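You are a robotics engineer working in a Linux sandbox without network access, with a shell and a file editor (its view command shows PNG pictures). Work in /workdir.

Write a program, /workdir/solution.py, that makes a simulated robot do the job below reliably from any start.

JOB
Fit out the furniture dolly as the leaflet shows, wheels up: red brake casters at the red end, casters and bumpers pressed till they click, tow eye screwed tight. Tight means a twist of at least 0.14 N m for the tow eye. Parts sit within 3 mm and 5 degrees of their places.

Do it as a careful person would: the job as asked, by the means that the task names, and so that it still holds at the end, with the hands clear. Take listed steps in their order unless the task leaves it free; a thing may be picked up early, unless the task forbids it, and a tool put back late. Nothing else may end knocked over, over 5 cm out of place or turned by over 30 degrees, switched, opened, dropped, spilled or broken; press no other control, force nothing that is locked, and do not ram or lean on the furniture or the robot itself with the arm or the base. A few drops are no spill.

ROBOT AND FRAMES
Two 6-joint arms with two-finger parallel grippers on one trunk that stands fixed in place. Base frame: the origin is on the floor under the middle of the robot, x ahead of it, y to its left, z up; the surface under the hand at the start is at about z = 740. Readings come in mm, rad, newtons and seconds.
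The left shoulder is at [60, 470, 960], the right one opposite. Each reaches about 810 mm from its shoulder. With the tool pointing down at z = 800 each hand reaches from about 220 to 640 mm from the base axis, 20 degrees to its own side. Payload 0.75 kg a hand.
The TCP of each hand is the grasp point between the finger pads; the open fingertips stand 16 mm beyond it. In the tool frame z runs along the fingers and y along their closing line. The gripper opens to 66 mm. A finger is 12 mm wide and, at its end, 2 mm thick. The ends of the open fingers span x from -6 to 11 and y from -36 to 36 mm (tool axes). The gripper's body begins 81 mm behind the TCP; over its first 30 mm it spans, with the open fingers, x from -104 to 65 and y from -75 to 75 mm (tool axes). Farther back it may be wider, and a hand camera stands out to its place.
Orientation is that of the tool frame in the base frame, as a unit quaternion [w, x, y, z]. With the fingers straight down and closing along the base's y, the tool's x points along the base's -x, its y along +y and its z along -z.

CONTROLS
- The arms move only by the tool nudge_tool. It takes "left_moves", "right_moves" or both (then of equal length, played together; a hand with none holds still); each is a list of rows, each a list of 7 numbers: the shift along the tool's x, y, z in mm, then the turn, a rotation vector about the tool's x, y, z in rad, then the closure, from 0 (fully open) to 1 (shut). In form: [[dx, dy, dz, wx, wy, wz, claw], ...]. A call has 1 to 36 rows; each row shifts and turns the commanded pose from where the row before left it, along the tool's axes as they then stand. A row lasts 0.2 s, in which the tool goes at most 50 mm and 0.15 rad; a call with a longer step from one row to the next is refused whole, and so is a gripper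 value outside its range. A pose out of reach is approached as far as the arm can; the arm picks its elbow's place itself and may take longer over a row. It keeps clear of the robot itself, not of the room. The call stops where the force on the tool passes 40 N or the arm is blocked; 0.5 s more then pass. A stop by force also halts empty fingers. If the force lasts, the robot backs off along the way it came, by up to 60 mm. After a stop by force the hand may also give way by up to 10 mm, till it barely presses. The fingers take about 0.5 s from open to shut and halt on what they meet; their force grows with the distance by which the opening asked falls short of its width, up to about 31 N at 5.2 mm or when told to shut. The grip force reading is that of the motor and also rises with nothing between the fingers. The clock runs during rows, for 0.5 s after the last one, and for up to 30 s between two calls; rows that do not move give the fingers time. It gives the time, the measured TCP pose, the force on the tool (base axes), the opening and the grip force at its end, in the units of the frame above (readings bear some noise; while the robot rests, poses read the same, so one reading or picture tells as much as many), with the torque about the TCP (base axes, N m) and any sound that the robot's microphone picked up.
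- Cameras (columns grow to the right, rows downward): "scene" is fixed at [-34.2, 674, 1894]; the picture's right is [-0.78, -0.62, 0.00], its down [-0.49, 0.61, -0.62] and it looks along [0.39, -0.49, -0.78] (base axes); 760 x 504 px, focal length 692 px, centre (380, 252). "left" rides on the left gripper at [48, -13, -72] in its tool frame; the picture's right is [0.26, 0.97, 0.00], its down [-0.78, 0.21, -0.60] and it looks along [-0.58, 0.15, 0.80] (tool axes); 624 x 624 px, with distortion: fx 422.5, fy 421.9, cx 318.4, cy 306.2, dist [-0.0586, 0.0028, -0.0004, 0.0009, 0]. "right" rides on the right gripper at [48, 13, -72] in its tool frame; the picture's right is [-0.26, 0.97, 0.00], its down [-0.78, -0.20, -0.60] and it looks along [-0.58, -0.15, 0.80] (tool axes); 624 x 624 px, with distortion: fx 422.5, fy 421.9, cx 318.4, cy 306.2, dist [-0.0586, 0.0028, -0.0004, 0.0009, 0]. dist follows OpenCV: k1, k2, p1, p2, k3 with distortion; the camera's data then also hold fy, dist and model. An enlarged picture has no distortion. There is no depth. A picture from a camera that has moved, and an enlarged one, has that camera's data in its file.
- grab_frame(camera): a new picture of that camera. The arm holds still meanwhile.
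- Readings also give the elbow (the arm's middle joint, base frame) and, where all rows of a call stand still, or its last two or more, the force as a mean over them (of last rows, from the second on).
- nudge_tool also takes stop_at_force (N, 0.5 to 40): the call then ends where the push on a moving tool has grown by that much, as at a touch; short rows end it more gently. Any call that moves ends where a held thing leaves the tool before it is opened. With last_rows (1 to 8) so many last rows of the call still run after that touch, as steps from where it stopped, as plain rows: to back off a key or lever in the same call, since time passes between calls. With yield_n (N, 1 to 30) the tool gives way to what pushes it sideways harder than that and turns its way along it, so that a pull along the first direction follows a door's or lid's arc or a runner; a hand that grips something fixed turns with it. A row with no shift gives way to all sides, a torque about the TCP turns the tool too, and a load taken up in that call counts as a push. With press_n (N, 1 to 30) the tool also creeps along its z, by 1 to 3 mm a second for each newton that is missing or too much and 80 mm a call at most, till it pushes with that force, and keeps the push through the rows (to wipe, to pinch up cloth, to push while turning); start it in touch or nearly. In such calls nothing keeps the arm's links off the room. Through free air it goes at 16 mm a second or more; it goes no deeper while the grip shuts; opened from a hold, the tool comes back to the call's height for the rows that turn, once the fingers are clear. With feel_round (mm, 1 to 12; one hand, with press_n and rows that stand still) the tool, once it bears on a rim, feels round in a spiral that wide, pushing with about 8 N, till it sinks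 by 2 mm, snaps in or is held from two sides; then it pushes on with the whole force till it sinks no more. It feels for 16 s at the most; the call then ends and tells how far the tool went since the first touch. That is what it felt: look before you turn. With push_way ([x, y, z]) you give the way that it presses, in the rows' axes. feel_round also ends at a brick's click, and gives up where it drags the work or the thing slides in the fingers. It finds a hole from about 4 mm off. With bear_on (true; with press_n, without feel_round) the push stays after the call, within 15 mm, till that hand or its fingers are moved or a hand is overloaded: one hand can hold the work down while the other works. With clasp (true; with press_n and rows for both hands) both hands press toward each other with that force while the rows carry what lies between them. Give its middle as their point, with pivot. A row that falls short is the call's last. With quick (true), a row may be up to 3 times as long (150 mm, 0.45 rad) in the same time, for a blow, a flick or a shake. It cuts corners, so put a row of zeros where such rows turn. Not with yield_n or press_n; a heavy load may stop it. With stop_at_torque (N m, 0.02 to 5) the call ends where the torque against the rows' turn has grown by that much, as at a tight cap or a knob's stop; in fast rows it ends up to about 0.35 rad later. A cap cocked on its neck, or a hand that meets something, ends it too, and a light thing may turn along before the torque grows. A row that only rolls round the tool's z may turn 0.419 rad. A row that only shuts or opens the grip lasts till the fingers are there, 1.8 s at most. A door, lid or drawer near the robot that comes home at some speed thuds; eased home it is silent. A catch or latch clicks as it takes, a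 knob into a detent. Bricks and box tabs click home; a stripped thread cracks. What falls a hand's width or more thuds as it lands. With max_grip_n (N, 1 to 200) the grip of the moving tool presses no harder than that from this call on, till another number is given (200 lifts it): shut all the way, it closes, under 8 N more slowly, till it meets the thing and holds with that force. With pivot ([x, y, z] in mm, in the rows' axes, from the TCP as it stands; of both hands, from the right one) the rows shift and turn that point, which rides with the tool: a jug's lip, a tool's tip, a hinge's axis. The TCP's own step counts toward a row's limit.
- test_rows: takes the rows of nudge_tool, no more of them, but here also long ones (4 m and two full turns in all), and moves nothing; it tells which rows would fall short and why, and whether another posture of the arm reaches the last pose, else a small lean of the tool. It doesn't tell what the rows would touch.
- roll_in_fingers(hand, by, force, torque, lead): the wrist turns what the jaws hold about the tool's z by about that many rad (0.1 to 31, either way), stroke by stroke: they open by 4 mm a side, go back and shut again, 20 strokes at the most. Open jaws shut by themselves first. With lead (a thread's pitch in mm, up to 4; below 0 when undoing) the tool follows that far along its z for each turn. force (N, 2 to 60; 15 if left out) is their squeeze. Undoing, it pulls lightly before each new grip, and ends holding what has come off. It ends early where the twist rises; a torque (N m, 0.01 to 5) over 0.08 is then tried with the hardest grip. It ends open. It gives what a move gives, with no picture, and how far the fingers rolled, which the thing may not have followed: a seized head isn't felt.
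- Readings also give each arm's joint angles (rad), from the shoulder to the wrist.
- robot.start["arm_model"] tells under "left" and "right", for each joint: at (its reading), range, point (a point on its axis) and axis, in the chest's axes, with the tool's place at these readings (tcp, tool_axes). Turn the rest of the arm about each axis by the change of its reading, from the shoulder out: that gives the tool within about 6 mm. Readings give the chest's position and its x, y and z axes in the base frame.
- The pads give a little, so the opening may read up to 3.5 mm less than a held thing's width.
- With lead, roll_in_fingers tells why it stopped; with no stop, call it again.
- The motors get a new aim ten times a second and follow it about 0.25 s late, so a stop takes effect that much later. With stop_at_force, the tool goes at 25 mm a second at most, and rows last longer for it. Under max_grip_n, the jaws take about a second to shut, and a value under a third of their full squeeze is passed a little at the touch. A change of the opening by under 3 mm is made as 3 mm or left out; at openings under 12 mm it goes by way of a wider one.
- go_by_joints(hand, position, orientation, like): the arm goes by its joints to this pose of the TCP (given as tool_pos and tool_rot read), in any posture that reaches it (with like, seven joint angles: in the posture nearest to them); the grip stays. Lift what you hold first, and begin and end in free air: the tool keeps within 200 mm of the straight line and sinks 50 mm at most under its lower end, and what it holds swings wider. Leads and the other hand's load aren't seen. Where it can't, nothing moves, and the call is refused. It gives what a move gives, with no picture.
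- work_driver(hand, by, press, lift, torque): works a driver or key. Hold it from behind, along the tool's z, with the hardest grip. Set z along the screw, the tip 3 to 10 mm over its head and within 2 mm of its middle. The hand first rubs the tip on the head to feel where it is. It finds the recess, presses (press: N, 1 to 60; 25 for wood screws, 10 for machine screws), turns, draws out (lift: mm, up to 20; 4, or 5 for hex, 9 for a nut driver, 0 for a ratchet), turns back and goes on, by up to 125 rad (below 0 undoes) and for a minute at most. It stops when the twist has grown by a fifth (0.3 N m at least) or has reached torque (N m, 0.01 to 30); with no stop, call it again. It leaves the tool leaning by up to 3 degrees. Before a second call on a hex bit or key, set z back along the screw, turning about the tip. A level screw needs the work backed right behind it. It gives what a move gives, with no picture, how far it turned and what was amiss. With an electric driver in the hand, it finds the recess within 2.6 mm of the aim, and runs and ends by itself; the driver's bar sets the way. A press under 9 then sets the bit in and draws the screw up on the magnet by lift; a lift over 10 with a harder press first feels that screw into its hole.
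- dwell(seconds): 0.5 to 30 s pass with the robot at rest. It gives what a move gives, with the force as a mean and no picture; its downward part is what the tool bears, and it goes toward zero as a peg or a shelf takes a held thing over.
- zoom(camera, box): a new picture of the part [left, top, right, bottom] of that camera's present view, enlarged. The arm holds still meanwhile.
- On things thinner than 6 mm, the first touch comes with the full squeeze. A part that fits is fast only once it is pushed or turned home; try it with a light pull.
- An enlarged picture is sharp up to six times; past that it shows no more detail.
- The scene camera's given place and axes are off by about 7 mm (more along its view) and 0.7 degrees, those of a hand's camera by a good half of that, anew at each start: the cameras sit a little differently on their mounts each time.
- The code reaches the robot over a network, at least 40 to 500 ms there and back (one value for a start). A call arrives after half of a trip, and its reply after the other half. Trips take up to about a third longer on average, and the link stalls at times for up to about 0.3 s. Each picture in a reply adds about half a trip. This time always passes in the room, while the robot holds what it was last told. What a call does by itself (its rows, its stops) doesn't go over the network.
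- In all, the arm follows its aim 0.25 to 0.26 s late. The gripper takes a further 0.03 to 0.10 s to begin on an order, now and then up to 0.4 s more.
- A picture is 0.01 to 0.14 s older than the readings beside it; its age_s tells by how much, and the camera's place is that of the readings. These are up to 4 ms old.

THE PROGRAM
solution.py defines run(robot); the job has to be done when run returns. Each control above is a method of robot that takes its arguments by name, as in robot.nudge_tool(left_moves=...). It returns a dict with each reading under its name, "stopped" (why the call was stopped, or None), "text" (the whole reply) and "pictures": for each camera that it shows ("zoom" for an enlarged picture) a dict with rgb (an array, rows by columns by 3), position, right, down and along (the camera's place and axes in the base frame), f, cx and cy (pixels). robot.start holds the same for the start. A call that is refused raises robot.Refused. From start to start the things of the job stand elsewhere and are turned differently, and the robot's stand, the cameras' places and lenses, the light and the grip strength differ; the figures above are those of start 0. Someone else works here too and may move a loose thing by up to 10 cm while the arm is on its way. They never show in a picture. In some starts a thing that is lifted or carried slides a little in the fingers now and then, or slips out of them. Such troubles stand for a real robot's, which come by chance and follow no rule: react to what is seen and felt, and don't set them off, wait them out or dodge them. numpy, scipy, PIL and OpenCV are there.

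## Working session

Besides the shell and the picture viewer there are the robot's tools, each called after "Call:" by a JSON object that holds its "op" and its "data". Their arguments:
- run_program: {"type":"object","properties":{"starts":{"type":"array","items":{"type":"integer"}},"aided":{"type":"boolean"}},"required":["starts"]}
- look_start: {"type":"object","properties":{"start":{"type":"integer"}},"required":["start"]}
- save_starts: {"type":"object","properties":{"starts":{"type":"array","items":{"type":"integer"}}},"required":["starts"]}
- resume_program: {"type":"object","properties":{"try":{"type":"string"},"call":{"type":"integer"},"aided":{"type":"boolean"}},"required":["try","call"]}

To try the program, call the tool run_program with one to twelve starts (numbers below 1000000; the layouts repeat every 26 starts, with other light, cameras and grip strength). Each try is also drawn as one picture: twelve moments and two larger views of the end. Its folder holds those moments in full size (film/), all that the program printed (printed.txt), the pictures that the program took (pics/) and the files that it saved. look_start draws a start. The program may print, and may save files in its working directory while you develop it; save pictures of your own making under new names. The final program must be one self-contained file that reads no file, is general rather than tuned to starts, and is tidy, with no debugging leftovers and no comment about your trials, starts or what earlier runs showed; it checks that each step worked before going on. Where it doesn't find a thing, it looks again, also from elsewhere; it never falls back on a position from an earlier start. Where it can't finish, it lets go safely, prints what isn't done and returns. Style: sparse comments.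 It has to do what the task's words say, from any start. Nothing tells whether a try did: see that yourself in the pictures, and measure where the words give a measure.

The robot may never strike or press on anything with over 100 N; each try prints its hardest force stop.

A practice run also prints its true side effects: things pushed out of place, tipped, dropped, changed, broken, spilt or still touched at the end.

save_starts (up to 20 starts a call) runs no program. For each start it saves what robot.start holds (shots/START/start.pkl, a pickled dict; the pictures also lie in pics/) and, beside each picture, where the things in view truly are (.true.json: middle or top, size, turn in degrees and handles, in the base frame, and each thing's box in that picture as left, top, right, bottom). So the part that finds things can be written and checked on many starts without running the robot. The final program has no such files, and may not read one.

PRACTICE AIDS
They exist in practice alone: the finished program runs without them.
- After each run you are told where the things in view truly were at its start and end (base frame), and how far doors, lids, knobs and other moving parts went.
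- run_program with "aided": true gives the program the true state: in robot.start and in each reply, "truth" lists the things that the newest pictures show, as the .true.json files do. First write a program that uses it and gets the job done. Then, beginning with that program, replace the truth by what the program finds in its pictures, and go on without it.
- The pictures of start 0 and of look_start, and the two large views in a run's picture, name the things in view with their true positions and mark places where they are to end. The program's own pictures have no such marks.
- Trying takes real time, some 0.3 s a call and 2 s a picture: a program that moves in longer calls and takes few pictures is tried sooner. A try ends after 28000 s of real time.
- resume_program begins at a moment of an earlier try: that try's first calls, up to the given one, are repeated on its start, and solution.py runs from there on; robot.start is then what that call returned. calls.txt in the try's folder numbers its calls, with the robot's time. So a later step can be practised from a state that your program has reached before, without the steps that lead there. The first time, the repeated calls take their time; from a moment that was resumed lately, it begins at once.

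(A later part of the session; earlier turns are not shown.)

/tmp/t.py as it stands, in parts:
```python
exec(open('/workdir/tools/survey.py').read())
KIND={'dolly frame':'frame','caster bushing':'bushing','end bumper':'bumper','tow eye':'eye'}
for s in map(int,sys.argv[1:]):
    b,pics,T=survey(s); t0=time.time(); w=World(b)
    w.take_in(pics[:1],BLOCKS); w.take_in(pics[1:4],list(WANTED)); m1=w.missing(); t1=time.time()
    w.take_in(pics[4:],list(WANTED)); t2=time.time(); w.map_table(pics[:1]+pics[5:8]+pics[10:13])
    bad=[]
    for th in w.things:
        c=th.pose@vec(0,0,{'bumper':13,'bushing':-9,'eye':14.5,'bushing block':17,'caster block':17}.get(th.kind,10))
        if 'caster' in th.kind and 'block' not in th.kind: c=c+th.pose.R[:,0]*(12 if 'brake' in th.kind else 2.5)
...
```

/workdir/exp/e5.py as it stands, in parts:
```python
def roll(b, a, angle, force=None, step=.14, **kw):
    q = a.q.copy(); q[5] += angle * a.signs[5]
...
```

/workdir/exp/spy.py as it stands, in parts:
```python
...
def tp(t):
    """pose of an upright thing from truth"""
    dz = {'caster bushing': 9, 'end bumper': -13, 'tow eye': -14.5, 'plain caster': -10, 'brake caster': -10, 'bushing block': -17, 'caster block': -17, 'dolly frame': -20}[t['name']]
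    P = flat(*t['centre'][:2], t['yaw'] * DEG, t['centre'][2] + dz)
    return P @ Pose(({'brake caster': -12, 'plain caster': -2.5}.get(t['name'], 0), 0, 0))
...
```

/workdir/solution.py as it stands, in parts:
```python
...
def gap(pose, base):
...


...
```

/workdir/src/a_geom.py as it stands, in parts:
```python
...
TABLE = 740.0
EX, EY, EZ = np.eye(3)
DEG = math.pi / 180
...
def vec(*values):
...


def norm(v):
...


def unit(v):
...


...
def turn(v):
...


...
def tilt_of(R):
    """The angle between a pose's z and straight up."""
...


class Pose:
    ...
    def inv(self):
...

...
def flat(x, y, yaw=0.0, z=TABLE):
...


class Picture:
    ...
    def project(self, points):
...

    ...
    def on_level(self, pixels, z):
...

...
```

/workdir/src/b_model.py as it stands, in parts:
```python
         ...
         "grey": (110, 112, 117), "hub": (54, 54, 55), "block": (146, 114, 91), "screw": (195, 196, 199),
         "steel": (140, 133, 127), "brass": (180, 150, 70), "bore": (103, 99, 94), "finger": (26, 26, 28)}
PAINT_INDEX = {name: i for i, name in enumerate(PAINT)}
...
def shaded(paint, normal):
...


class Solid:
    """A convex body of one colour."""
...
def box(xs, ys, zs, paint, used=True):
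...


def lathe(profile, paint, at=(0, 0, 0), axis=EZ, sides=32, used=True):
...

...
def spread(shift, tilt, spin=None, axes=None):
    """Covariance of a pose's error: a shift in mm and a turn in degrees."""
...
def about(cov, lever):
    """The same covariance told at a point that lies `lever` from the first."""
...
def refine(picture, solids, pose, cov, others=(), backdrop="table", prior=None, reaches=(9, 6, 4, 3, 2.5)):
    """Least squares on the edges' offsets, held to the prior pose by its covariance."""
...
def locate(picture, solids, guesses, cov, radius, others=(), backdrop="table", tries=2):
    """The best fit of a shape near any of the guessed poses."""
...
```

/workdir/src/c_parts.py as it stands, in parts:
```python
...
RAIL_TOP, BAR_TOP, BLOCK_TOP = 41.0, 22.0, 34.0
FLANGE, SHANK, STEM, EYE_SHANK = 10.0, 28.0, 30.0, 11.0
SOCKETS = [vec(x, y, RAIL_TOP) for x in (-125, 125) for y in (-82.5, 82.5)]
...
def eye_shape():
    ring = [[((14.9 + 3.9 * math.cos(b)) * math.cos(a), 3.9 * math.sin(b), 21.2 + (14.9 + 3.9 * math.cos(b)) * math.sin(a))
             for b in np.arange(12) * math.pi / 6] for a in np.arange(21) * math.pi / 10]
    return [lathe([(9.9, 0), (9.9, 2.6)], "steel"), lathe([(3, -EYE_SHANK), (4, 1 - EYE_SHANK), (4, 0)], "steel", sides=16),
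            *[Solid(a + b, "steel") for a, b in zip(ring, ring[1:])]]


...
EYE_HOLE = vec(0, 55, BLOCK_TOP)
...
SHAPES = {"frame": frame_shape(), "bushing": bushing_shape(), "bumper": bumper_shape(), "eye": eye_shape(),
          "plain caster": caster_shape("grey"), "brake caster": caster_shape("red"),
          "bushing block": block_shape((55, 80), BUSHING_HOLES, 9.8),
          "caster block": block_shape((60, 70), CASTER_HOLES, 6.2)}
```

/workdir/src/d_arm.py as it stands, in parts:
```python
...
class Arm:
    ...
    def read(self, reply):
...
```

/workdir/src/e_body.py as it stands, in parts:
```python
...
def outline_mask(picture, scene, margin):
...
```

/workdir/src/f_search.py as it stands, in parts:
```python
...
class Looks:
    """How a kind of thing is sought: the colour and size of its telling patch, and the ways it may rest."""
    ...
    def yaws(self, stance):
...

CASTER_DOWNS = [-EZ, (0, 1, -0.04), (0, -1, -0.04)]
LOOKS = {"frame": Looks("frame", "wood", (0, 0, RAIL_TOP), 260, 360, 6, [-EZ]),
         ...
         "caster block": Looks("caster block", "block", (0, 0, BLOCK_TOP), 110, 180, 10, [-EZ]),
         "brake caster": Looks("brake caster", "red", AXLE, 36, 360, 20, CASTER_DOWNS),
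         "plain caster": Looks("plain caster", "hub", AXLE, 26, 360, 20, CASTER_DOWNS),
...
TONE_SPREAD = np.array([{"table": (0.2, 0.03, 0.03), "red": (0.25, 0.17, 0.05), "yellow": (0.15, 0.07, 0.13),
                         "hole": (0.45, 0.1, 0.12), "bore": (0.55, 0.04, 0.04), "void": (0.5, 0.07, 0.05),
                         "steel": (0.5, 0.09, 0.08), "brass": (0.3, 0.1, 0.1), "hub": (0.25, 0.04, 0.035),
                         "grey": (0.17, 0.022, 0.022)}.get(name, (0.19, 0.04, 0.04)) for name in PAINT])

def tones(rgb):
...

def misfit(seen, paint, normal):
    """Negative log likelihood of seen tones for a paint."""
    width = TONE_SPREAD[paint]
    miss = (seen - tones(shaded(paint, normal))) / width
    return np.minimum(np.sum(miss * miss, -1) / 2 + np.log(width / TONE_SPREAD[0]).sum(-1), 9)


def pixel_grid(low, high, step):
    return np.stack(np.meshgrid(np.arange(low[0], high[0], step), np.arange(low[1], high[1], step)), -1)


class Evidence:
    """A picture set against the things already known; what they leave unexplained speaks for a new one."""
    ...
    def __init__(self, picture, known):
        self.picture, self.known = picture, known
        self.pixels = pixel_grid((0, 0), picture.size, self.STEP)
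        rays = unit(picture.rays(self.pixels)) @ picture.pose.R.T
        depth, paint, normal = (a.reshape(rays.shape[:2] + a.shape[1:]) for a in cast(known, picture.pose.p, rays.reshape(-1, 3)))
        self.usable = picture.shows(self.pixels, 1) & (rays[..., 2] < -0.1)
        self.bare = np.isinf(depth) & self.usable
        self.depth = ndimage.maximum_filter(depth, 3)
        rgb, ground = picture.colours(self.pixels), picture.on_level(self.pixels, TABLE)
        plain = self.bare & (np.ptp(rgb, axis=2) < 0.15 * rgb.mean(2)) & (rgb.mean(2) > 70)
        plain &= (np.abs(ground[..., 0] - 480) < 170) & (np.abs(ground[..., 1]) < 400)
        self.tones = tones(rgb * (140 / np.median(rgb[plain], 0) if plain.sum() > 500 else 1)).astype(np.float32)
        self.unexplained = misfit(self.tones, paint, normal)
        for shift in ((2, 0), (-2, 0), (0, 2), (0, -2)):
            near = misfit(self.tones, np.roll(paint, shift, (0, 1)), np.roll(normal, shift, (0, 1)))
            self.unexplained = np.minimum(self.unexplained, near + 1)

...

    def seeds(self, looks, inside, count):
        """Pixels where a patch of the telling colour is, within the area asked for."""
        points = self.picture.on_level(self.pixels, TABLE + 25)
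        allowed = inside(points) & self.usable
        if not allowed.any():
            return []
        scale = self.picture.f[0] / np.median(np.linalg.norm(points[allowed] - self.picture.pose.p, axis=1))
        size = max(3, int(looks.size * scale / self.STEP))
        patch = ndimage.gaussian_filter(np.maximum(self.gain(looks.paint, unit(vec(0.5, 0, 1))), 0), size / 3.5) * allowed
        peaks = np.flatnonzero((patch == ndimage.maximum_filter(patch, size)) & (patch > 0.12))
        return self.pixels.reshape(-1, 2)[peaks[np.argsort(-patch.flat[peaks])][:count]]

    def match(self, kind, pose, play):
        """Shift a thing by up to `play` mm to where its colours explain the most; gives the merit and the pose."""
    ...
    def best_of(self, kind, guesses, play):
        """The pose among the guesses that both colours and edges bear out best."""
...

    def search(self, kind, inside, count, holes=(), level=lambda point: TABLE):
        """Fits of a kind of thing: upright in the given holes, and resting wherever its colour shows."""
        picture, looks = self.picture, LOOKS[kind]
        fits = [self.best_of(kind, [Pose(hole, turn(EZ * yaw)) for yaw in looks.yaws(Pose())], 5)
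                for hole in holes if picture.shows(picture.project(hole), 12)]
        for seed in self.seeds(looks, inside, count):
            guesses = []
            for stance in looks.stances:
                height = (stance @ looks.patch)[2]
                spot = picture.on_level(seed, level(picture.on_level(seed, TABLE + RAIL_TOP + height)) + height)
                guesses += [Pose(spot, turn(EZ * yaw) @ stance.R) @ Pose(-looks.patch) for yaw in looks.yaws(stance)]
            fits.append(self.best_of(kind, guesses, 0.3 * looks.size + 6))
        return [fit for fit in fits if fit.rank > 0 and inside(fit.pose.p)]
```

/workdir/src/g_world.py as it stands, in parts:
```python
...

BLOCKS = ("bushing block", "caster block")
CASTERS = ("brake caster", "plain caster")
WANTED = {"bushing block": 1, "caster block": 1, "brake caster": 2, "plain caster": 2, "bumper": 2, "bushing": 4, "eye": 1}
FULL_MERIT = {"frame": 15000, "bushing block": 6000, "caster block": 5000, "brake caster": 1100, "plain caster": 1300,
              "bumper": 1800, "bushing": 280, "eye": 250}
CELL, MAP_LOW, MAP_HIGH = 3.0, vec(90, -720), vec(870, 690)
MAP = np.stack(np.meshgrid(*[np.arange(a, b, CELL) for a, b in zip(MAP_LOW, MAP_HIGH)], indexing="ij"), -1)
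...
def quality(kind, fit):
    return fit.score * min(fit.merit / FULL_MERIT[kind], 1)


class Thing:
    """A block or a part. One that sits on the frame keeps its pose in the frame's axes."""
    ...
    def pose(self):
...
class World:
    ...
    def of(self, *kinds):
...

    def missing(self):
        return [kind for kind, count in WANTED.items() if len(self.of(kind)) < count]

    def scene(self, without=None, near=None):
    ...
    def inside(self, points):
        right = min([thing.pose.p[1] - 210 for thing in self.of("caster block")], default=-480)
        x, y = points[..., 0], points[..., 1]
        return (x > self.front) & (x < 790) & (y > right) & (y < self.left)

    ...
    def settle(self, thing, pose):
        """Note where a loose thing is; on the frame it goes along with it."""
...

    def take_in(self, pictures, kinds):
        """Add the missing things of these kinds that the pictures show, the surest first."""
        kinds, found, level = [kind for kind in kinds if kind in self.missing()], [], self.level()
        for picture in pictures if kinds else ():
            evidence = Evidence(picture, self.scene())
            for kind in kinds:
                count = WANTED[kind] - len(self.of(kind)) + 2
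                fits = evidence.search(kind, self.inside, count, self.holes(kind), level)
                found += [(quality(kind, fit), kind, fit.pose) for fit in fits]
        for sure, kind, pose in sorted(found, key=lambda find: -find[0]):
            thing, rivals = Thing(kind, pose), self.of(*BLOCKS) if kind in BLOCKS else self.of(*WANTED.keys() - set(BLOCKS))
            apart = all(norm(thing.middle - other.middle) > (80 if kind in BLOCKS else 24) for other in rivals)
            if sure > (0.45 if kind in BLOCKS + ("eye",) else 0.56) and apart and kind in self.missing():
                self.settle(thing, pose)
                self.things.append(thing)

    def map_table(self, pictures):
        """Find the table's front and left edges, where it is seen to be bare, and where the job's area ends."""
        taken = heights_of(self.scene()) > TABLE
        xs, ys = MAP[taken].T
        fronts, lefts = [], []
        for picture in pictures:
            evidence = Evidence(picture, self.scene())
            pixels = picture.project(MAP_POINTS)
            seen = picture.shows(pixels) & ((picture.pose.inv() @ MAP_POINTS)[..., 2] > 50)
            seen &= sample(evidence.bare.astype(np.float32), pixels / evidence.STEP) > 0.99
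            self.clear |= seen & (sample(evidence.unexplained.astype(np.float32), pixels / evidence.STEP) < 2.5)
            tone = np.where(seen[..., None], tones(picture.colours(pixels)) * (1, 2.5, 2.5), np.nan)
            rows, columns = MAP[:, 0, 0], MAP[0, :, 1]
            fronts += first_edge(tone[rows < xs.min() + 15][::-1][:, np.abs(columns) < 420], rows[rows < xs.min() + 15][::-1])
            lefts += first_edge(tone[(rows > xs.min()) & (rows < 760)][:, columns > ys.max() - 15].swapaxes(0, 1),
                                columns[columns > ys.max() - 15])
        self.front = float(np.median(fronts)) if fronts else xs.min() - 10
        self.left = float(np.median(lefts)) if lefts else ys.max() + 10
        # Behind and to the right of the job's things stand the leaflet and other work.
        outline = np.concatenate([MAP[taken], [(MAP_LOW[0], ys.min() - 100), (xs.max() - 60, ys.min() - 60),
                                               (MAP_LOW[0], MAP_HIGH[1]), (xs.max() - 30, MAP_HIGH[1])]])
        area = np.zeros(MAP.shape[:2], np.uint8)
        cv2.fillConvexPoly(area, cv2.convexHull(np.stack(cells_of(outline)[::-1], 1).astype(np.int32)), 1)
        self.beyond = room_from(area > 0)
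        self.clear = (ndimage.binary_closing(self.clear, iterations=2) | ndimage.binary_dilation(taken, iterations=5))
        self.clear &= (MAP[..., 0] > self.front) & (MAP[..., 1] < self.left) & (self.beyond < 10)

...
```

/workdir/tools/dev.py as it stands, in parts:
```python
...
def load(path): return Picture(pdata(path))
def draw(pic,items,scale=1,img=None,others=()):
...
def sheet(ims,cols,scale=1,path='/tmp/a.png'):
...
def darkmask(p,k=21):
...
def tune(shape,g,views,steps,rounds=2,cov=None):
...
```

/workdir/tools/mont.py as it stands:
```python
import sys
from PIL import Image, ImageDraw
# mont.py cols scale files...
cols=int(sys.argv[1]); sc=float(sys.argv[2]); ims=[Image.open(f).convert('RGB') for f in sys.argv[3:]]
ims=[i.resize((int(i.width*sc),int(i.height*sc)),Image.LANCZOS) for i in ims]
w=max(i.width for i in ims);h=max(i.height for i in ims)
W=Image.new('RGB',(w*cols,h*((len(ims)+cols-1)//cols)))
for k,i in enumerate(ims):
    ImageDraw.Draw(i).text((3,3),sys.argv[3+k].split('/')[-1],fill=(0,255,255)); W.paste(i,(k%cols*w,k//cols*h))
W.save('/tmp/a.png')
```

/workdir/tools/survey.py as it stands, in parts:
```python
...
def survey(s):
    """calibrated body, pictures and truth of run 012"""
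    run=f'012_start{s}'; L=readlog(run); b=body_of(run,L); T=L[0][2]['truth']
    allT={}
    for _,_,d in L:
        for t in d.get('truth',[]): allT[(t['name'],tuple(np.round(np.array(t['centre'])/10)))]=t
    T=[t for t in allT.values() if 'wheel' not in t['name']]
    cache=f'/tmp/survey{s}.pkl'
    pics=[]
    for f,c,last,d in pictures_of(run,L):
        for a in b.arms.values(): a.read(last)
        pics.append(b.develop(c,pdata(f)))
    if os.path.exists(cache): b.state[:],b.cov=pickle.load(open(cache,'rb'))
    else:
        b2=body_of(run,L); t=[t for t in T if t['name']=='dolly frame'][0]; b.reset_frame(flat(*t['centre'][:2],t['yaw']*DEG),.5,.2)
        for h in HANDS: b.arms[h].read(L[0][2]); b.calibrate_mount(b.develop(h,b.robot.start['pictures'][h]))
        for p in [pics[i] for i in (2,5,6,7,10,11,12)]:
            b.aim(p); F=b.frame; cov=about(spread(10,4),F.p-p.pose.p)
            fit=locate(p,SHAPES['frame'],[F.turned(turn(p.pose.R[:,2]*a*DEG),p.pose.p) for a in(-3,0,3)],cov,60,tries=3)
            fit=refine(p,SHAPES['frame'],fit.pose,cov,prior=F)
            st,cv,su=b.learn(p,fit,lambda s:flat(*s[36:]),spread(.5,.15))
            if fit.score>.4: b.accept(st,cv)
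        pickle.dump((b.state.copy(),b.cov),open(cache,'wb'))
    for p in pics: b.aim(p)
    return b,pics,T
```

View /tmp/a.png

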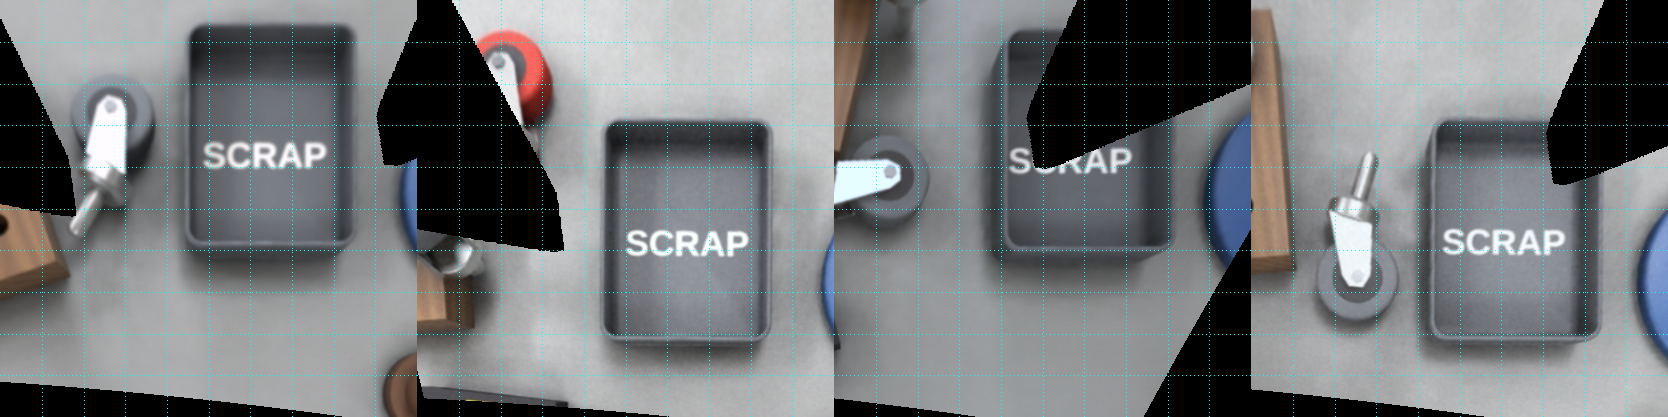

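```bash
cd /workdir; python3 - <<'EOF'
s=open('src/b_model.py').read()
s=s.replace('''"finger": (26, 26, 28)}''','''"finger": (26, 26, 28),
         "tray": (82, 83, 89)}''')
open('src/b_model.py','w').write(s)
s=open('src/c_parts.py').read()
s=s.replace('''CASTER_HOLES, 6.2)}''','''CASTER_HOLES, 6.2),
          "tray": [box((-64, 64), (-49, 49), (0, 28), "tray")]}''')
open('src/c_parts.py','w').write(s)
s=open('src/f_search.py').read()
s=s.replace('''         "brake caster": Looks(''','''         "tray": Looks("tray", "tray", (0, 0, 28), 100, 180, 15, [-EZ]),
         "brake caster": Looks(''')
a=s.index('def misfit('); b=s.index('def pixel_grid')
s=s[:a]+s[b:]
s=s.replace('''"steel": (0.5, 0.09, 0.08),''','''"steel": (0.6, 0.08, 0.07),''').replace('''"grey": (0.17, 0.022, 0.022)}''','''"grey": (0.17, 0.022, 0.022), "tray": (0.3, 0.025, 0.025)}''')
a=s.index('        self.tones = tones('); b=s.index('    def seeds(')
s=s[:a]+'''        self.light = np.median(rgb[plain], 0) / 140 if plain.sum() > 500 else np.ones(3)
        self.tones = tones(rgb / self.light)
        self.unexplained = np.minimum(self.misfit(paint, normal), 6)
        for shift in ((2, 0), (-2, 0), (0, 2), (0, -2)):
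            near = self.misfit(np.roll(paint, shift, (0, 1)), np.roll(normal, shift, (0, 1)))
            self.unexplained = np.minimum(self.unexplained, near + 1)

    def misfit(self, paint, normal, at=np.s_[:]):
        """Negative log likelihood of the picture's tones for a paint; shade is likelier than glare."""
        width = TONE_SPREAD[paint]
        miss = (self.tones[at] - tones(np.minimum(shaded(paint, normal), 250 / self.light))) / width
        miss[..., 0] *= np.where((miss[..., 0] > 0) & (paint == PAINT_INDEX["table"]), 1.7, 1)
        return np.sum(miss * miss, -1) / 2 + np.log(width / TONE_SPREAD[0]).sum(-1)

    def gain(self, paint, normal, at=np.s_[:]):
        return np.clip((self.unexplained[at] - self.misfit(paint, normal, at)) / 3, -1, 1) * self.usable[at]

    def explain(self, kind, pose):
        self.usable &= ~outline_mask(self.picture, [(SHAPES[kind], pose)], 1)[::self.STEP, ::self.STEP]

'''+s[b:]
s=s.replace("np.maximum(self.gain(looks.paint, unit(vec(0.5, 0, 1))), 0), size / 3.5) * allowed","np.maximum(self.gain(looks.paint, EZ), 0), size / 3.5) * allowed")
a=s.index('        for seed in self.seeds(looks'); b=s.index('        return [fit for fit in fits if fit.rank')
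s=s[:a]+'''        for seed in self.seeds(looks, inside, count):
            for support in {TABLE, float(level(picture.on_level(seed, TABLE + RAIL_TOP + 12)))}:
                guesses = []
                for stance in looks.stances[kind in CASTERS and support > TABLE:]:
                    spot = picture.on_level(seed, support + (stance @ looks.patch)[2])
                    guesses += [Pose(spot, turn(EZ * yaw) @ stance.R) @ Pose(-looks.patch) for yaw in looks.yaws(stance)]
                fit = self.best_of(kind, guesses, 0.3 * looks.size + 6)
                fits += [fit] * bool(abs(level(fit.pose.p) - support) < 20)
'''+s[b:]
s=s.replace('''CASTER_DOWNS =''','''CASTERS = ("brake caster", "plain caster")
CASTER_DOWNS =''')
s=s.replace("level=lambda point: TABLE):","level=lambda point: TABLE):")
open('src/f_search.py','w').write(s)
s=open('src/g_world.py').read()
s=s.replace('''BLOCKS = ("bushing block", "caster block")
CASTERS = ("brake caster", "plain caster")
WANTED = {"bushing block": 1, "caster block": 1, "brake''','''FIXTURES = ("bushing block", "caster block", "tray")
PARTS = ("brake caster", "plain caster", "bumper", "bushing", "eye")
WANTED = {"bushing block": 1, "caster block": 1, "tray": 1, "brake''').replace('BLOCKS','FIXTURES').replace('''"caster block": 5000, ''','''"caster block": 5000, "tray": 5000, ''')
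s=s.replace('''    def missing(self):
        return [kind for kind, count in WANTED.items() if len(self.of(kind)) < count]''','''    def missing(self, kinds=PARTS):
        return [kind for kind in kinds if len(self.of(kind)) < WANTED[kind]]''')
s=s.replace("thing.pose.p[1] - 210 for thing in self.of(\"caster block\")], default=-480)","thing.pose.p[1] - 230 for thing in self.of(\"caster block\")], default=-560)")
a=s.index('    def take_in('); b=s.index('    def map_table')
s=s[:a]+'''    def candidates(self, pictures, kinds):
        """Fits of the missing things of these kinds, each with the evidence that it came from."""
        found, level = [], self.level()
        for picture in pictures if self.missing(kinds) else ():
            evidence = Evidence(picture, self.scene())
            for kind in self.missing(kinds):
                count, holes = WANTED[kind] - len(self.of(kind)) + 3, self.holes(kind)
                fits = evidence.search(kind, self.inside, count, holes, level if kind in PARTS else lambda point: TABLE)
                for fit in fits:
                    in_hole = any(norm(fit.pose.p - hole) < 7 for hole in holes)
                    upright = tilt_of(fit.pose.R) < 20 * DEG
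                    odds = 1.15 if in_hole else 1.0 if upright != (kind in CASTERS) else 0.85
                    found.append((odds, kind, fit, evidence))
        return found

    def take_in(self, found, bar):
        """Accept candidates, the surest first; what one explains no longer counts for another."""
        while found:
            found.sort(key=lambda find: find[0] * quality(find[1], find[2]))
            odds, kind, fit, evidence = found[-1]
            if odds * quality(kind, fit) < bar * BARS.get(kind, 1):
                break
            found.pop()
            thing, rivals = Thing(kind, fit.pose), self.of(*FIXTURES if kind in FIXTURES else PARTS)
            if self.missing([kind]) and all(norm(thing.middle - other.middle) > (70 if kind in FIXTURES else 20) for other in rivals):
                self.settle(thing, fit.pose)
                self.things.append(thing)
                for seen in {find[3] for find in found}:
                    seen.explain(kind, fit.pose)
                for _, other, rival, seen in found:
                    if norm(rival.pose.p - fit.pose.p) < 150:
                        rival.merit = min(rival.merit, seen.match(other, rival.pose, 1.5)[0])

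'''+s[b:]
s=s.replace('''CELL, MAP_LOW''','''BARS = {"caster block": 0.7, "tray": 0.7, "eye": 0.75}
CELL, MAP_LOW''')
open('src/g_world.py','w').write(s)
s=open('/tmp/t.py').read()
s=s.replace("w.take_in(pics[:1],BLOCKS); w.take_in(pics[1:4],list(WANTED)); m1=w.missing(); t1=time.time()","w.take_in(w.candidates(pics[:1],FIXTURES),.62); w.take_in(w.candidates(pics[1:4],FIXTURES),.62); pool=w.candidates(pics[1:4],PARTS); w.take_in(pool,.68); m1=w.missing(WANTED); t1=time.time()")
s=s.replace("w.take_in(pics[4:],list(WANTED));","""
    for p in pics[4:]:
        pool+=w.candidates([p],PARTS); w.take_in(pool,.68)
    m1+=['/']+w.missing(); w.take_in(pool,.5);""").replace("'tow eye':'eye'","'tow eye':'eye','scrap tray':'tray'").replace("'eye':14.5,","'eye':14.5,'tray':14,")
open('/tmp/t.py','w').write(s)
EOF
export OMP_NUM_THREADS=1; python3 /tmp/t.py 0 1 2 3 4 5 > /tmp/o1 2>&1 & python3 /tmp/t.py 6 7 8 9 10 11 > /tmp/o2 2>&1; wait; cat /tmp/o1 /tmp/o2
```

```text
0 16 12 1 ['caster block', 'brake caster', 'plain caster', '/', 'plain caster'] ['plain caster'] edge 292.5 388.5 ['brake caster d6 yaw-0 tilt0/0', 'plain caster d8 yaw-0 tilt0/0', 'brake caster d5 yaw-0 tilt1/0']
1 15 8 1 ['brake caster', 'plain caster', 'eye', '/'] [] edge 244.5 474.0 ['plain caster d5 yaw-1 tilt0/0']
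2 16 13 1 ['brake caster', 'plain caster', 'bumper', 'bushing', '/', 'brake caster'] ['brake caster'] edge 217.5 492.0 ['bumper d157 yaw0 tilt180/0', 'plain caster d6 yaw-1 tilt0/0']
3 17 11 1 ['brake caster', 'bushing', '/', 'brake caster', 'bushing'] ['brake caster', 'bushing'] edge 178.5 490.5 ['tray d20 yaw0 tilt0/0', 'bushing d93 yaw0 tilt79/0']
4 15 22 1 ['caster block', 'tray', 'brake caster', 'plain caster', 'bumper', 'bushing', '/', 'brake caster', 'plain caster'] ['brake caster', 'plain caster'] edge 244.5 475.5 ['eye d5 yaw0 tilt0/0']
5 14 15 1 ['brake caster', 'plain caster', 'bushing', '/', 'brake caster', 'plain caster'] ['brake caster', 'plain caster'] edge 292.5 289.5 []
6 16 24 1 ['caster block', 'brake caster', 'plain caster', 'bushing', 'eye', '/', 'brake caster', 'plain caster', 'eye'] ['brake caster'] edge 295.5 454.5 ['bushing d5 yaw0 tilt0/6', 'plain caster d8 yaw-1 tilt0/0', 'brake caster d5 yaw0 tilt0/0', 'eye d379 yaw0 tilt100/0']
7 16 12 1 ['brake caster', 'plain caster', '/', 'brake caster'] ['brake caster'] edge 241.5 439.5 ['plain caster d7 yaw-0 tilt1/4']
8 16 32 1 ['caster block', 'tray', 'brake caster', 'plain caster', 'bumper', 'bushing', 'eye', '/', 'brake caster', 'plain caster', 'eye'] ['brake caster', 'plain caster'] edge 241.5 439.5 ['eye d268 yaw0 tilt100/0', 'plain caster d5 yaw1 tilt0/0']
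9 18 2 1 ['brake caster', '/'] [] edge 292.5 436.5 []
10 15 12 1 ['brake caster', 'plain caster', 'bushing', '/', 'brake caster'] [] edge 244.5 460.5 []
11 15 21 1 ['brake caster', 'plain caster', 'eye', '/', 'plain caster', 'eye'] ['plain caster'] edge 157.5 493.5 ['eye d703 yaw0 tilt100/0']
```

```bash
cd /workdir; python3 tools/mont.py 6 0.42 $(ls runs/004_start12/pics/*.png | grep -v 000_ | head -30); ls runs/004_start12/pics/*.png | wc -l
```

```text
37
```

View /tmp/a.png

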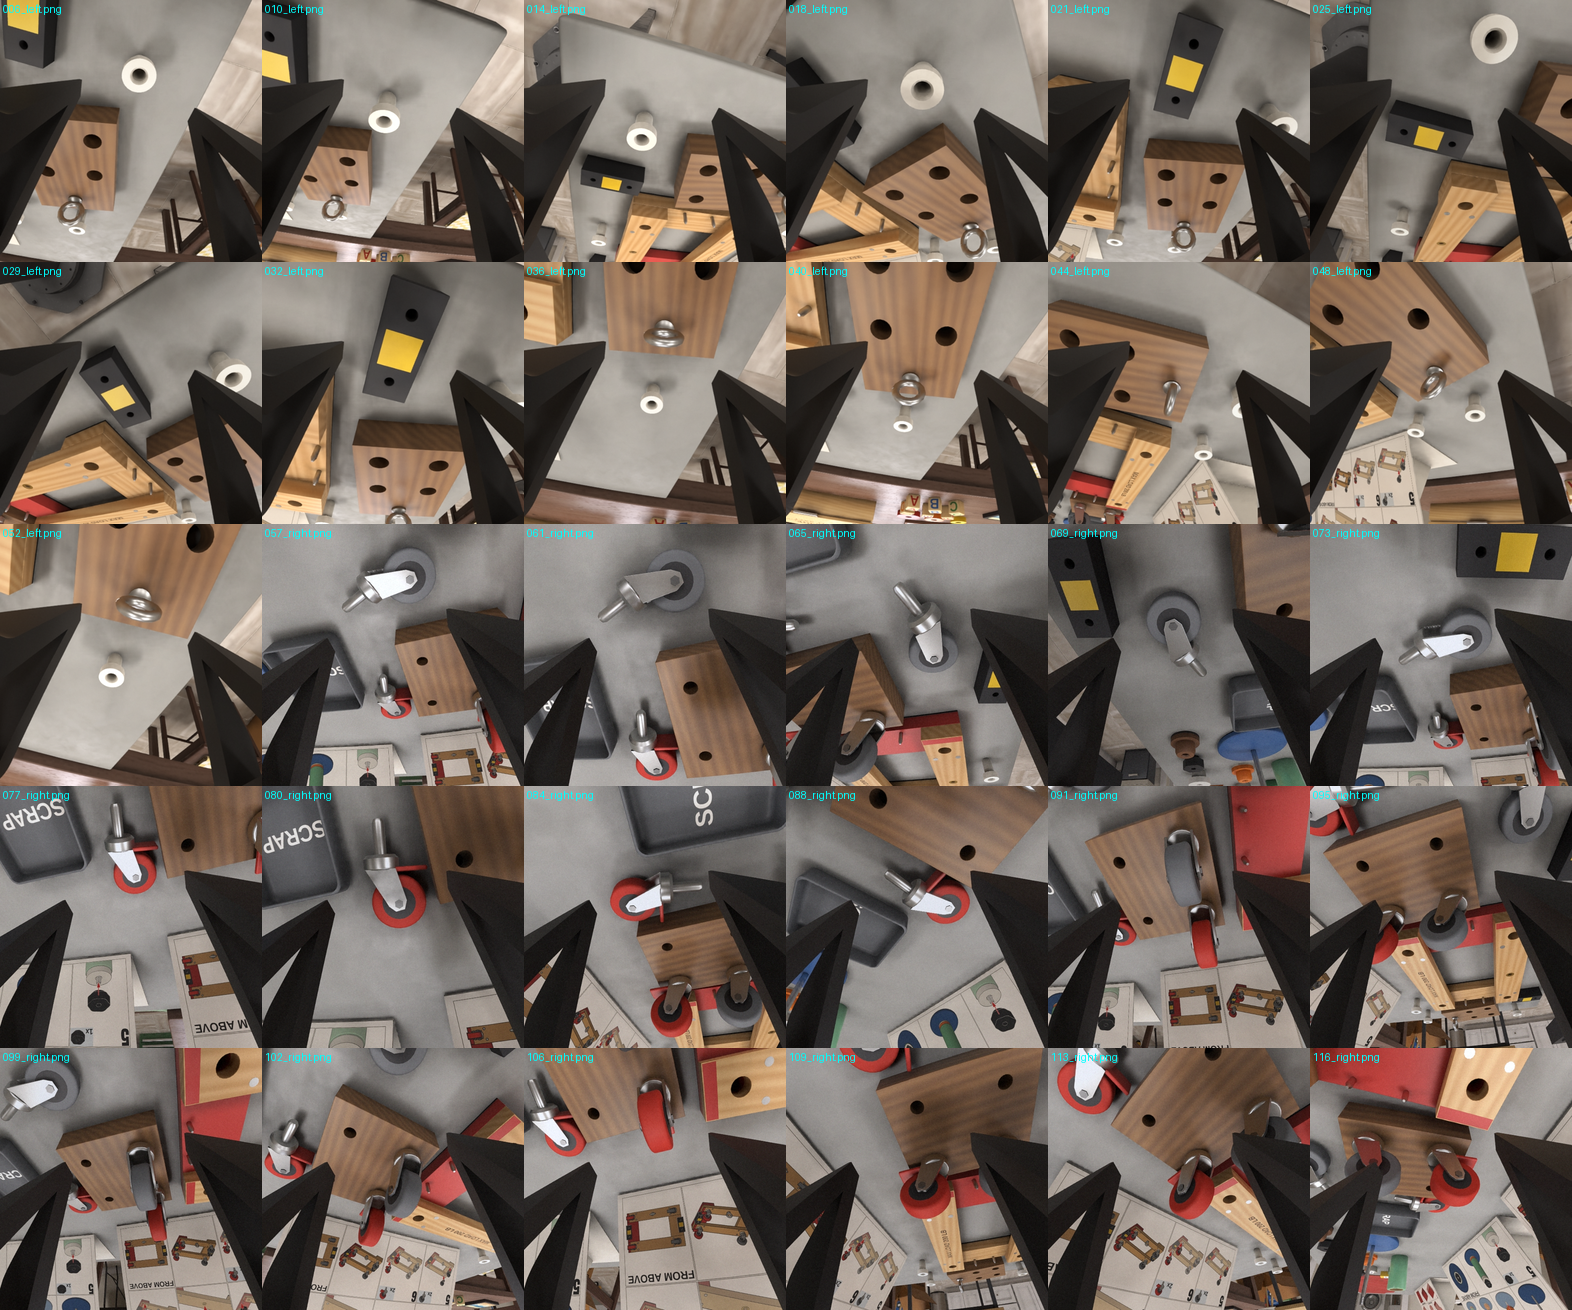

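```bash
cd /workdir; cat > /tmp/u.py <<'EOF'
exec(open('/workdir/tools/dev.py').read())
V=[]
for n in ('036','040','044','048','052','021'):
    p=load(f'runs/004_start12/pics/{n}_left'); darkmask(p); B=flat(472,263,-80*DEG)
    cov=about(spread(12,4),B.p-p.pose.p)
    f=locate(p,SHAPES['bushing block'],[B],cov,70,tries=3); f=refine(p,SHAPES['bushing block'],f.pose,cov)
    p.pose=B@f.pose.inv()@p.pose; V.append([p,B@Pose(EYE_HOLE),[(SHAPES['bushing block'],B)]]); print(n,f.score,f.count)
def shape(g):
    R,r,z=g['R'],g['r'],g['z']
    ring=[[((R+r*math.cos(b))*math.cos(a),r*math.sin(b),z+(R+r*math.cos(b))*math.sin(a)) for b in np.arange(12)*math.pi/6] for a in np.arange(21)*math.pi/10]
    return [lathe([(g['c'],0),(g['c'],g['h'])],'steel'),*[Solid(a+b,'steel') for a,b in zip(ring,ring[1:])]]
g=dict(R=14.9,r=3.9,z=21.2,c=9.9,h=2.6)
g=tune(shape,g,V,dict(R=.3,r=.2,z=.4,c=.3,h=.5),3,spread((.7,.7,.15),.3,3))
ims=[]
for p,P,o in V:
    print(gap(P,flat(472,263,-80*DEG)@Pose(EYE_HOLE))[:3])
    c=np.rint(p.project(P@vec(0,0,15))).astype(int); raw=cv2.resize(np.clip(p.rgb,0,255).astype(np.uint8),None,fx=2.5,fy=2.5,interpolation=cv2.INTER_CUBIC)
    for im in (raw,draw(p,[(shape(g),P)],2.5,others=o)):
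        im=cv2.copyMakeBorder(im,200,200,200,200,0); x,y=(c*2.5+200).astype(int); ims.append(im[y-160:y+160,x-160:x+160])
sheet(ims[0::2]+ims[1::2],6,.9)
EOF
python3 /tmp/u.py
```

```text
036 1.0373831775700935 222.0
040 0.9998230114877609 393.9302665261778
044 1.0028562040426579 359.22309228808
048 0.9174712845189751 363.6856171833217
052 1.0200803212851406 254.0
021 0.9760737811832791 376.76447953674574
{'R': 13.7, 'r': 3.9, 'z': 21.44, 'c': 9.54, 'h': 0.6}
{'R': 13.62, 'r': 3.76, 'z': 21.83, 'c': 9.5, 'h': 0.68}
{'R': 13.6, 'r': 3.65, 'z': 22.12, 'c': 9.55, 'h': 0.66}
[-0.06  0.19  0.02]
[-0.56  0.07 -0.04]
[ 0.23 -0.67  0.02]
[ 0.94 -0.49  0.03]
[-0.04  0.21  0.01]
[-0.84 -0.07 -0.08]
```

View /tmp/a.png

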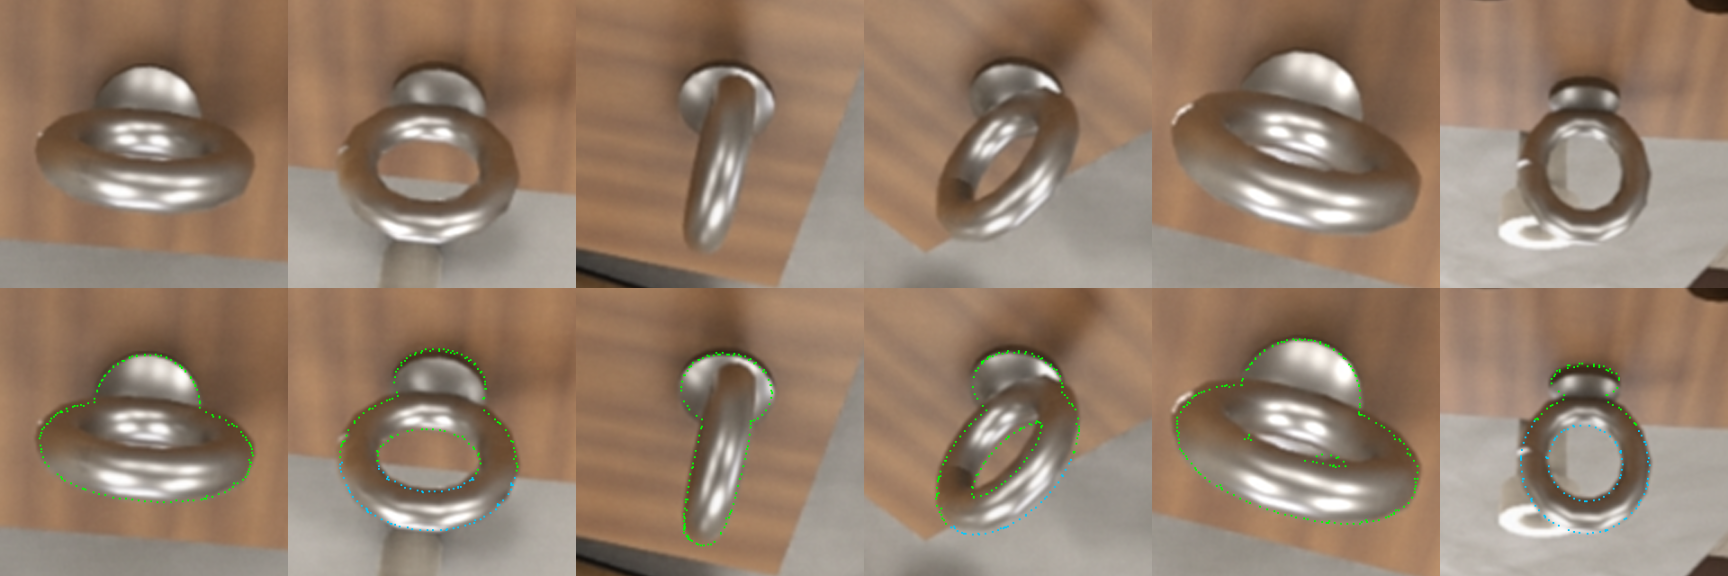

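```bash
cd /workdir; python3 - <<'EOF'
s=open('src/c_parts.py').read()
s=s.replace("ring = [[((14.9 + 3.9 * math.cos(b)) * math.cos(a), 3.9 * math.sin(b), 21.2 + (14.9 + 3.9 * math.cos(b)) * math.sin(a))","ring = [[((13.9 + 3.9 * math.cos(b)) * math.cos(a), 3.9 * math.sin(b), RING + (13.9 + 3.9 * math.cos(b)) * math.sin(a))")
s=s.replace("for a in np.arange(21) * math.pi / 10]","for a in np.arange(15) * math.pi / 7]")
s=s.replace("lathe([(9.9, 0), (9.9, 2.6)], \"steel\")","lathe([(9.8, 0), (9.8, 3)], \"steel\")")
s=s.replace("FLANGE, SHANK, STEM, EYE_SHANK = 10.0, 28.0, 30.0, 11.0","FLANGE, SHANK, STEM, EYE_SHANK, RING = 10.0, 28.0, 30.0, 11.0, 22.0")
open('src/c_parts.py','w').write(s)
EOF
cat > /tmp/v.py <<'EOF'
exec(open('/workdir/tools/survey.py').read())
KIND={'dolly frame':'frame','caster bushing':'bushing','end bumper':'bumper','tow eye':'eye','scrap tray':'tray'}
out=[]
for s in map(int,sys.argv[2:]):
    b,pics,T=survey(s); t0=time.time(); w=World(b)
    F=w.candidates(pics[:4],FIXTURES); w.take_in(list(F),.3); F0=F
    F=w.candidates([pics[i] for i in (1,2,3,4,9,13)],PARTS)
    for odds,kind,f,E in F+w.candidates([],[])+World(b).candidates(pics[:3],FIXTURES):
        c=f.pose@vec(0,0,{'bumper':13,'bushing':-9,'eye':14.5,'tray':14}.get(kind,17 if 'block' in kind else 10))
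        if kind in CASTERS: c=c+f.pose.R[:,0]*(12 if 'brake' in kind else 2.5)
        d=min([(norm(c-t['centre']),k) for k,t in enumerate(T) if KIND.get(t['name'],t['name'])==kind]+[(999,-1)])
        out.append((s,pics.index(E.picture),kind,d[0],d[1],f.score,f.merit,f.count,f.pose.p,f.pose.R,odds))
pickle.dump(out,open(sys.argv[1],'wb'))
EOF
export OMP_NUM_THREADS=1; python3 /tmp/v.py /tmp/r1.pkl 0 1 2 3 4 5 > /tmp/o1 & python3 /tmp/v.py /tmp/r2.pkl 6 7 8 9 10 11 > /tmp/o2; wait
cat > /tmp/u.py <<'EOF'
import pickle,numpy as np,cv2
from PIL import Image
R=pickle.load(open('/tmp/r1.pkl','rb'))+pickle.load(open('/tmp/r2.pkl','rb'))
W=np.full((640,1600,3),255,np.uint8)
for k,(kind,top) in enumerate((('brake caster',1500),('plain caster',2000),('bumper',4000),('bushing',800),('eye',500),('bushing block',16000),('caster block',12000),('tray',16000))):
    x,y=k%4*400,k//4*320
    cv2.rectangle(W,(x+5,y+5),(x+365,y+315),(0,0,0)); cv2.putText(W,kind+' %d'%top,(x+10,y+20),0,.5,(0,0,0))
    for r in R:
        if r[2]==kind:
            col=((0,150,0) if r[1]<4 else (0,120,255)) if r[3]<12 else ((255,0,0) if r[1]<4 else (255,150,0))
            cv2.circle(W,(int(x+5+360*r[5]),int(y+315-310*min(r[6]/top,1))),3,col,-1 if r[10]>.9 else 1)
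Image.fromarray(W).save('/tmp/a.png')
EOF
python3 /tmp/u.py
```

```text
(no output)
```

View /tmp/a.png

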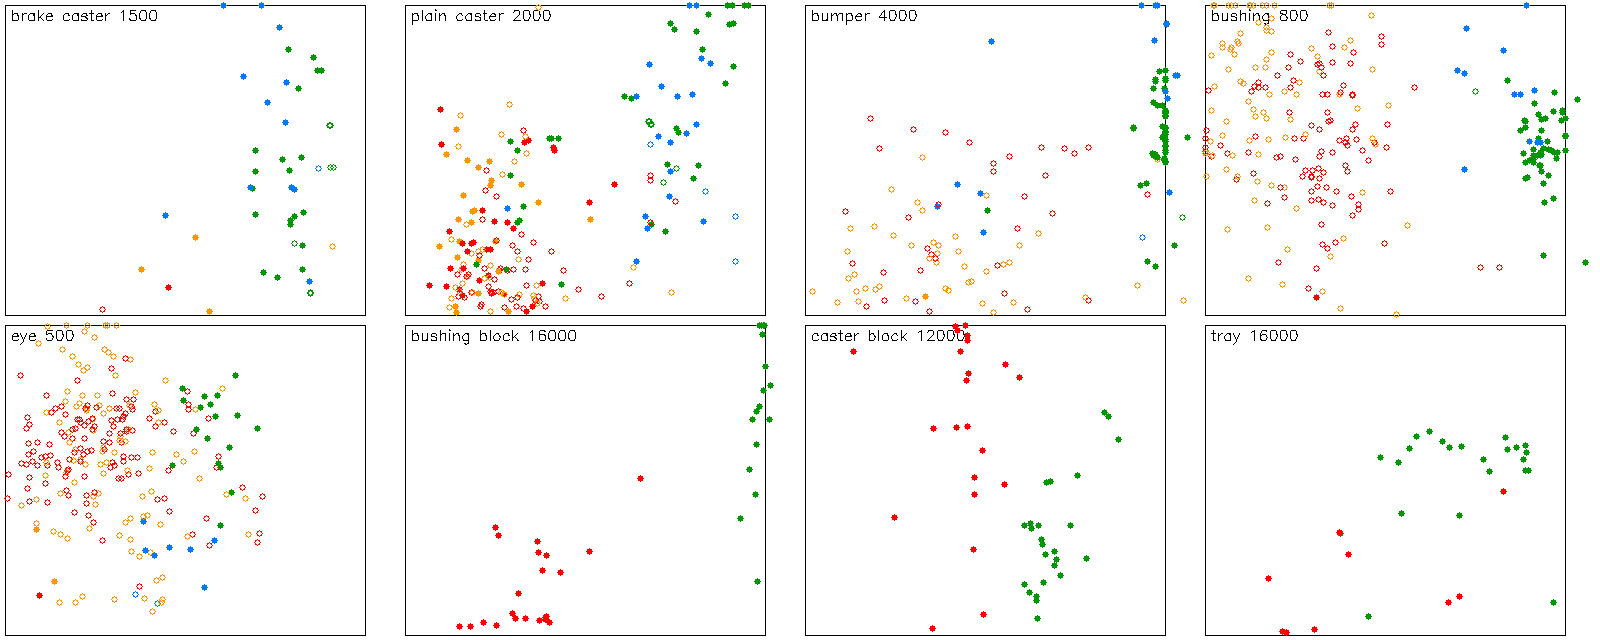

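```bash
cd /workdir; python3 - <<'EOF'
s=open('src/f_search.py').read()
s=s.replace("np.log(width / TONE_SPREAD[0]).sum(-1)","np.where(paint == PAINT_INDEX[\"steel\"], 2.0, 0.5 * (paint != PAINT_INDEX[\"table\"]))")
s=s.replace("np.minimum(self.misfit(paint, normal), 6)","np.minimum(self.misfit(paint, normal), 5.5)")
open('src/f_search.py','w').write(s)
s=open('src/g_world.py').read()
a=s.index('FULL_MERIT ='); b=s.index('CELL, MAP_LOW')
s=s[:a]+'''FULL_MERIT = {"frame": 12000, "bushing block": 5000, "caster block": 2500, "tray": 6000, "brake caster": 800,
              "plain caster": 950, "bumper": 1500, "bushing": 300, "eye": 150}
FULL_SCORE = {"frame": 0.7, "caster block": 0.75, "tray": 0.7, "brake caster": 0.85, "plain caster": 0.85, "eye": 0.7}
'''+s[b:]
s=s.replace("return fit.score * min(fit.merit / FULL_MERIT[kind], 1)","return fit.score / FULL_SCORE.get(kind, 1) * min(fit.merit / FULL_MERIT[kind], 1)")
s=s.replace(" < bar * BARS.get(kind, 1):"," < bar:")
s=s.replace('''                    in_hole = any(norm(fit.pose.p - hole) < 7 for hole in holes)
                    upright = tilt_of(fit.pose.R) < 20 * DEG
                    odds = 1.15 if in_hole else 1.0 if upright != (kind in CASTERS) else 0.85
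''','''                    upright = tilt_of(fit.pose.R) < 20 * DEG
                    odds = 1.0 if upright != (kind in CASTERS) else 0.6 if kind == "eye" else 0.85
                    odds = 1.15 if upright and any(norm(fit.pose.p - hole) < 7 for hole in holes) else odds
''')
open('src/g_world.py','w').write(s)
s=open('/tmp/t.py').read()
s=s.replace('.62','.7').replace('.68','.7').replace("pool,.5)","pool,.52)")
open('/tmp/t.py','w').write(s)
EOF
export OMP_NUM_THREADS=1; python3 /tmp/t.py 0 1 2 3 4 5 > /tmp/o1 2>&1 & python3 /tmp/t.py 6 7 8 9 10 11 > /tmp/o2 2>&1; wait; cat /tmp/o1 /tmp/o2
```

```text
0 14 12 1 ['caster block', 'brake caster', 'plain caster', '/', 'plain caster'] ['plain caster'] edge 292.5 388.5 ['brake caster d6 yaw2 tilt0/0', 'plain caster d6 yaw-0 tilt0/0', 'brake caster d5 yaw-0 tilt1/0']
1 16 3 1 ['plain caster', '/'] [] edge 244.5 474.0 ['plain caster d6 yaw-2 tilt0/0']
2 17 11 1 ['plain caster', 'bumper', 'bushing', '/'] [] edge 217.5 592.5 ['brake caster d7 yaw-0 tilt88/91', 'bumper d201 yaw0 tilt90/0', 'bumper d157 yaw0 tilt180/0']
3 15 7 1 ['bushing', '/', 'bushing'] ['bushing'] edge 178.5 490.5 ['tray d20 yaw0 tilt0/0', 'bushing d93 yaw0 tilt79/0']
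4 13 18 1 ['caster block', 'tray', 'brake caster', 'plain caster', 'bumper', 'bushing', '/', 'brake caster', 'plain caster'] [] edge 244.5 475.5 ['plain caster d11 yaw-7 tilt0/0', 'brake caster d6 yaw3 tilt0/0', 'brake caster d6 yaw-0 tilt0/0', 'plain caster d121 yaw92 tilt88/0']
5 13 12 1 ['plain caster', 'bushing', '/', 'plain caster'] ['plain caster'] edge 292.5 289.5 []
6 15 23 1 ['bushing block', 'caster block', 'brake caster', 'plain caster', 'bushing', 'eye', '/', 'brake caster', 'plain caster', 'eye'] [] edge 295.5 553.0 ['brake caster d5 yaw0 tilt0/0', 'bushing d5 yaw0 tilt0/6', 'plain caster d8 yaw-0 tilt0/0', 'plain caster d10 yaw3 tilt0/0', 'brake caster d6 yaw-0 tilt0/0', 'eye d215 yaw0 tilt100/0']
7 17 11 1 ['brake caster', 'plain caster', '/', 'brake caster'] [] edge 241.5 439.5 ['plain caster d6 yaw-2 tilt0/4']
8 15 20 1 ['caster block', 'tray', 'brake caster', 'plain caster', 'bumper', 'bushing', '/', 'brake caster', 'plain caster'] [] edge 241.5 439.5 ['eye d5 yaw0 tilt0/0', 'brake caster d6 yaw-0 tilt0/0', 'plain caster d6 yaw1 tilt0/0', 'brake caster d7 yaw0 tilt0/0', 'plain caster d123 yaw-124 tilt88/0']
9 14 0 1 ['/'] [] edge 292.5 436.5 []
10 14 9 1 ['plain caster', 'bushing', '/'] [] edge 244.5 460.5 []
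11 14 12 1 ['brake caster', 'plain caster', '/', 'plain caster'] ['plain caster'] edge 243.0 496.5 []
```

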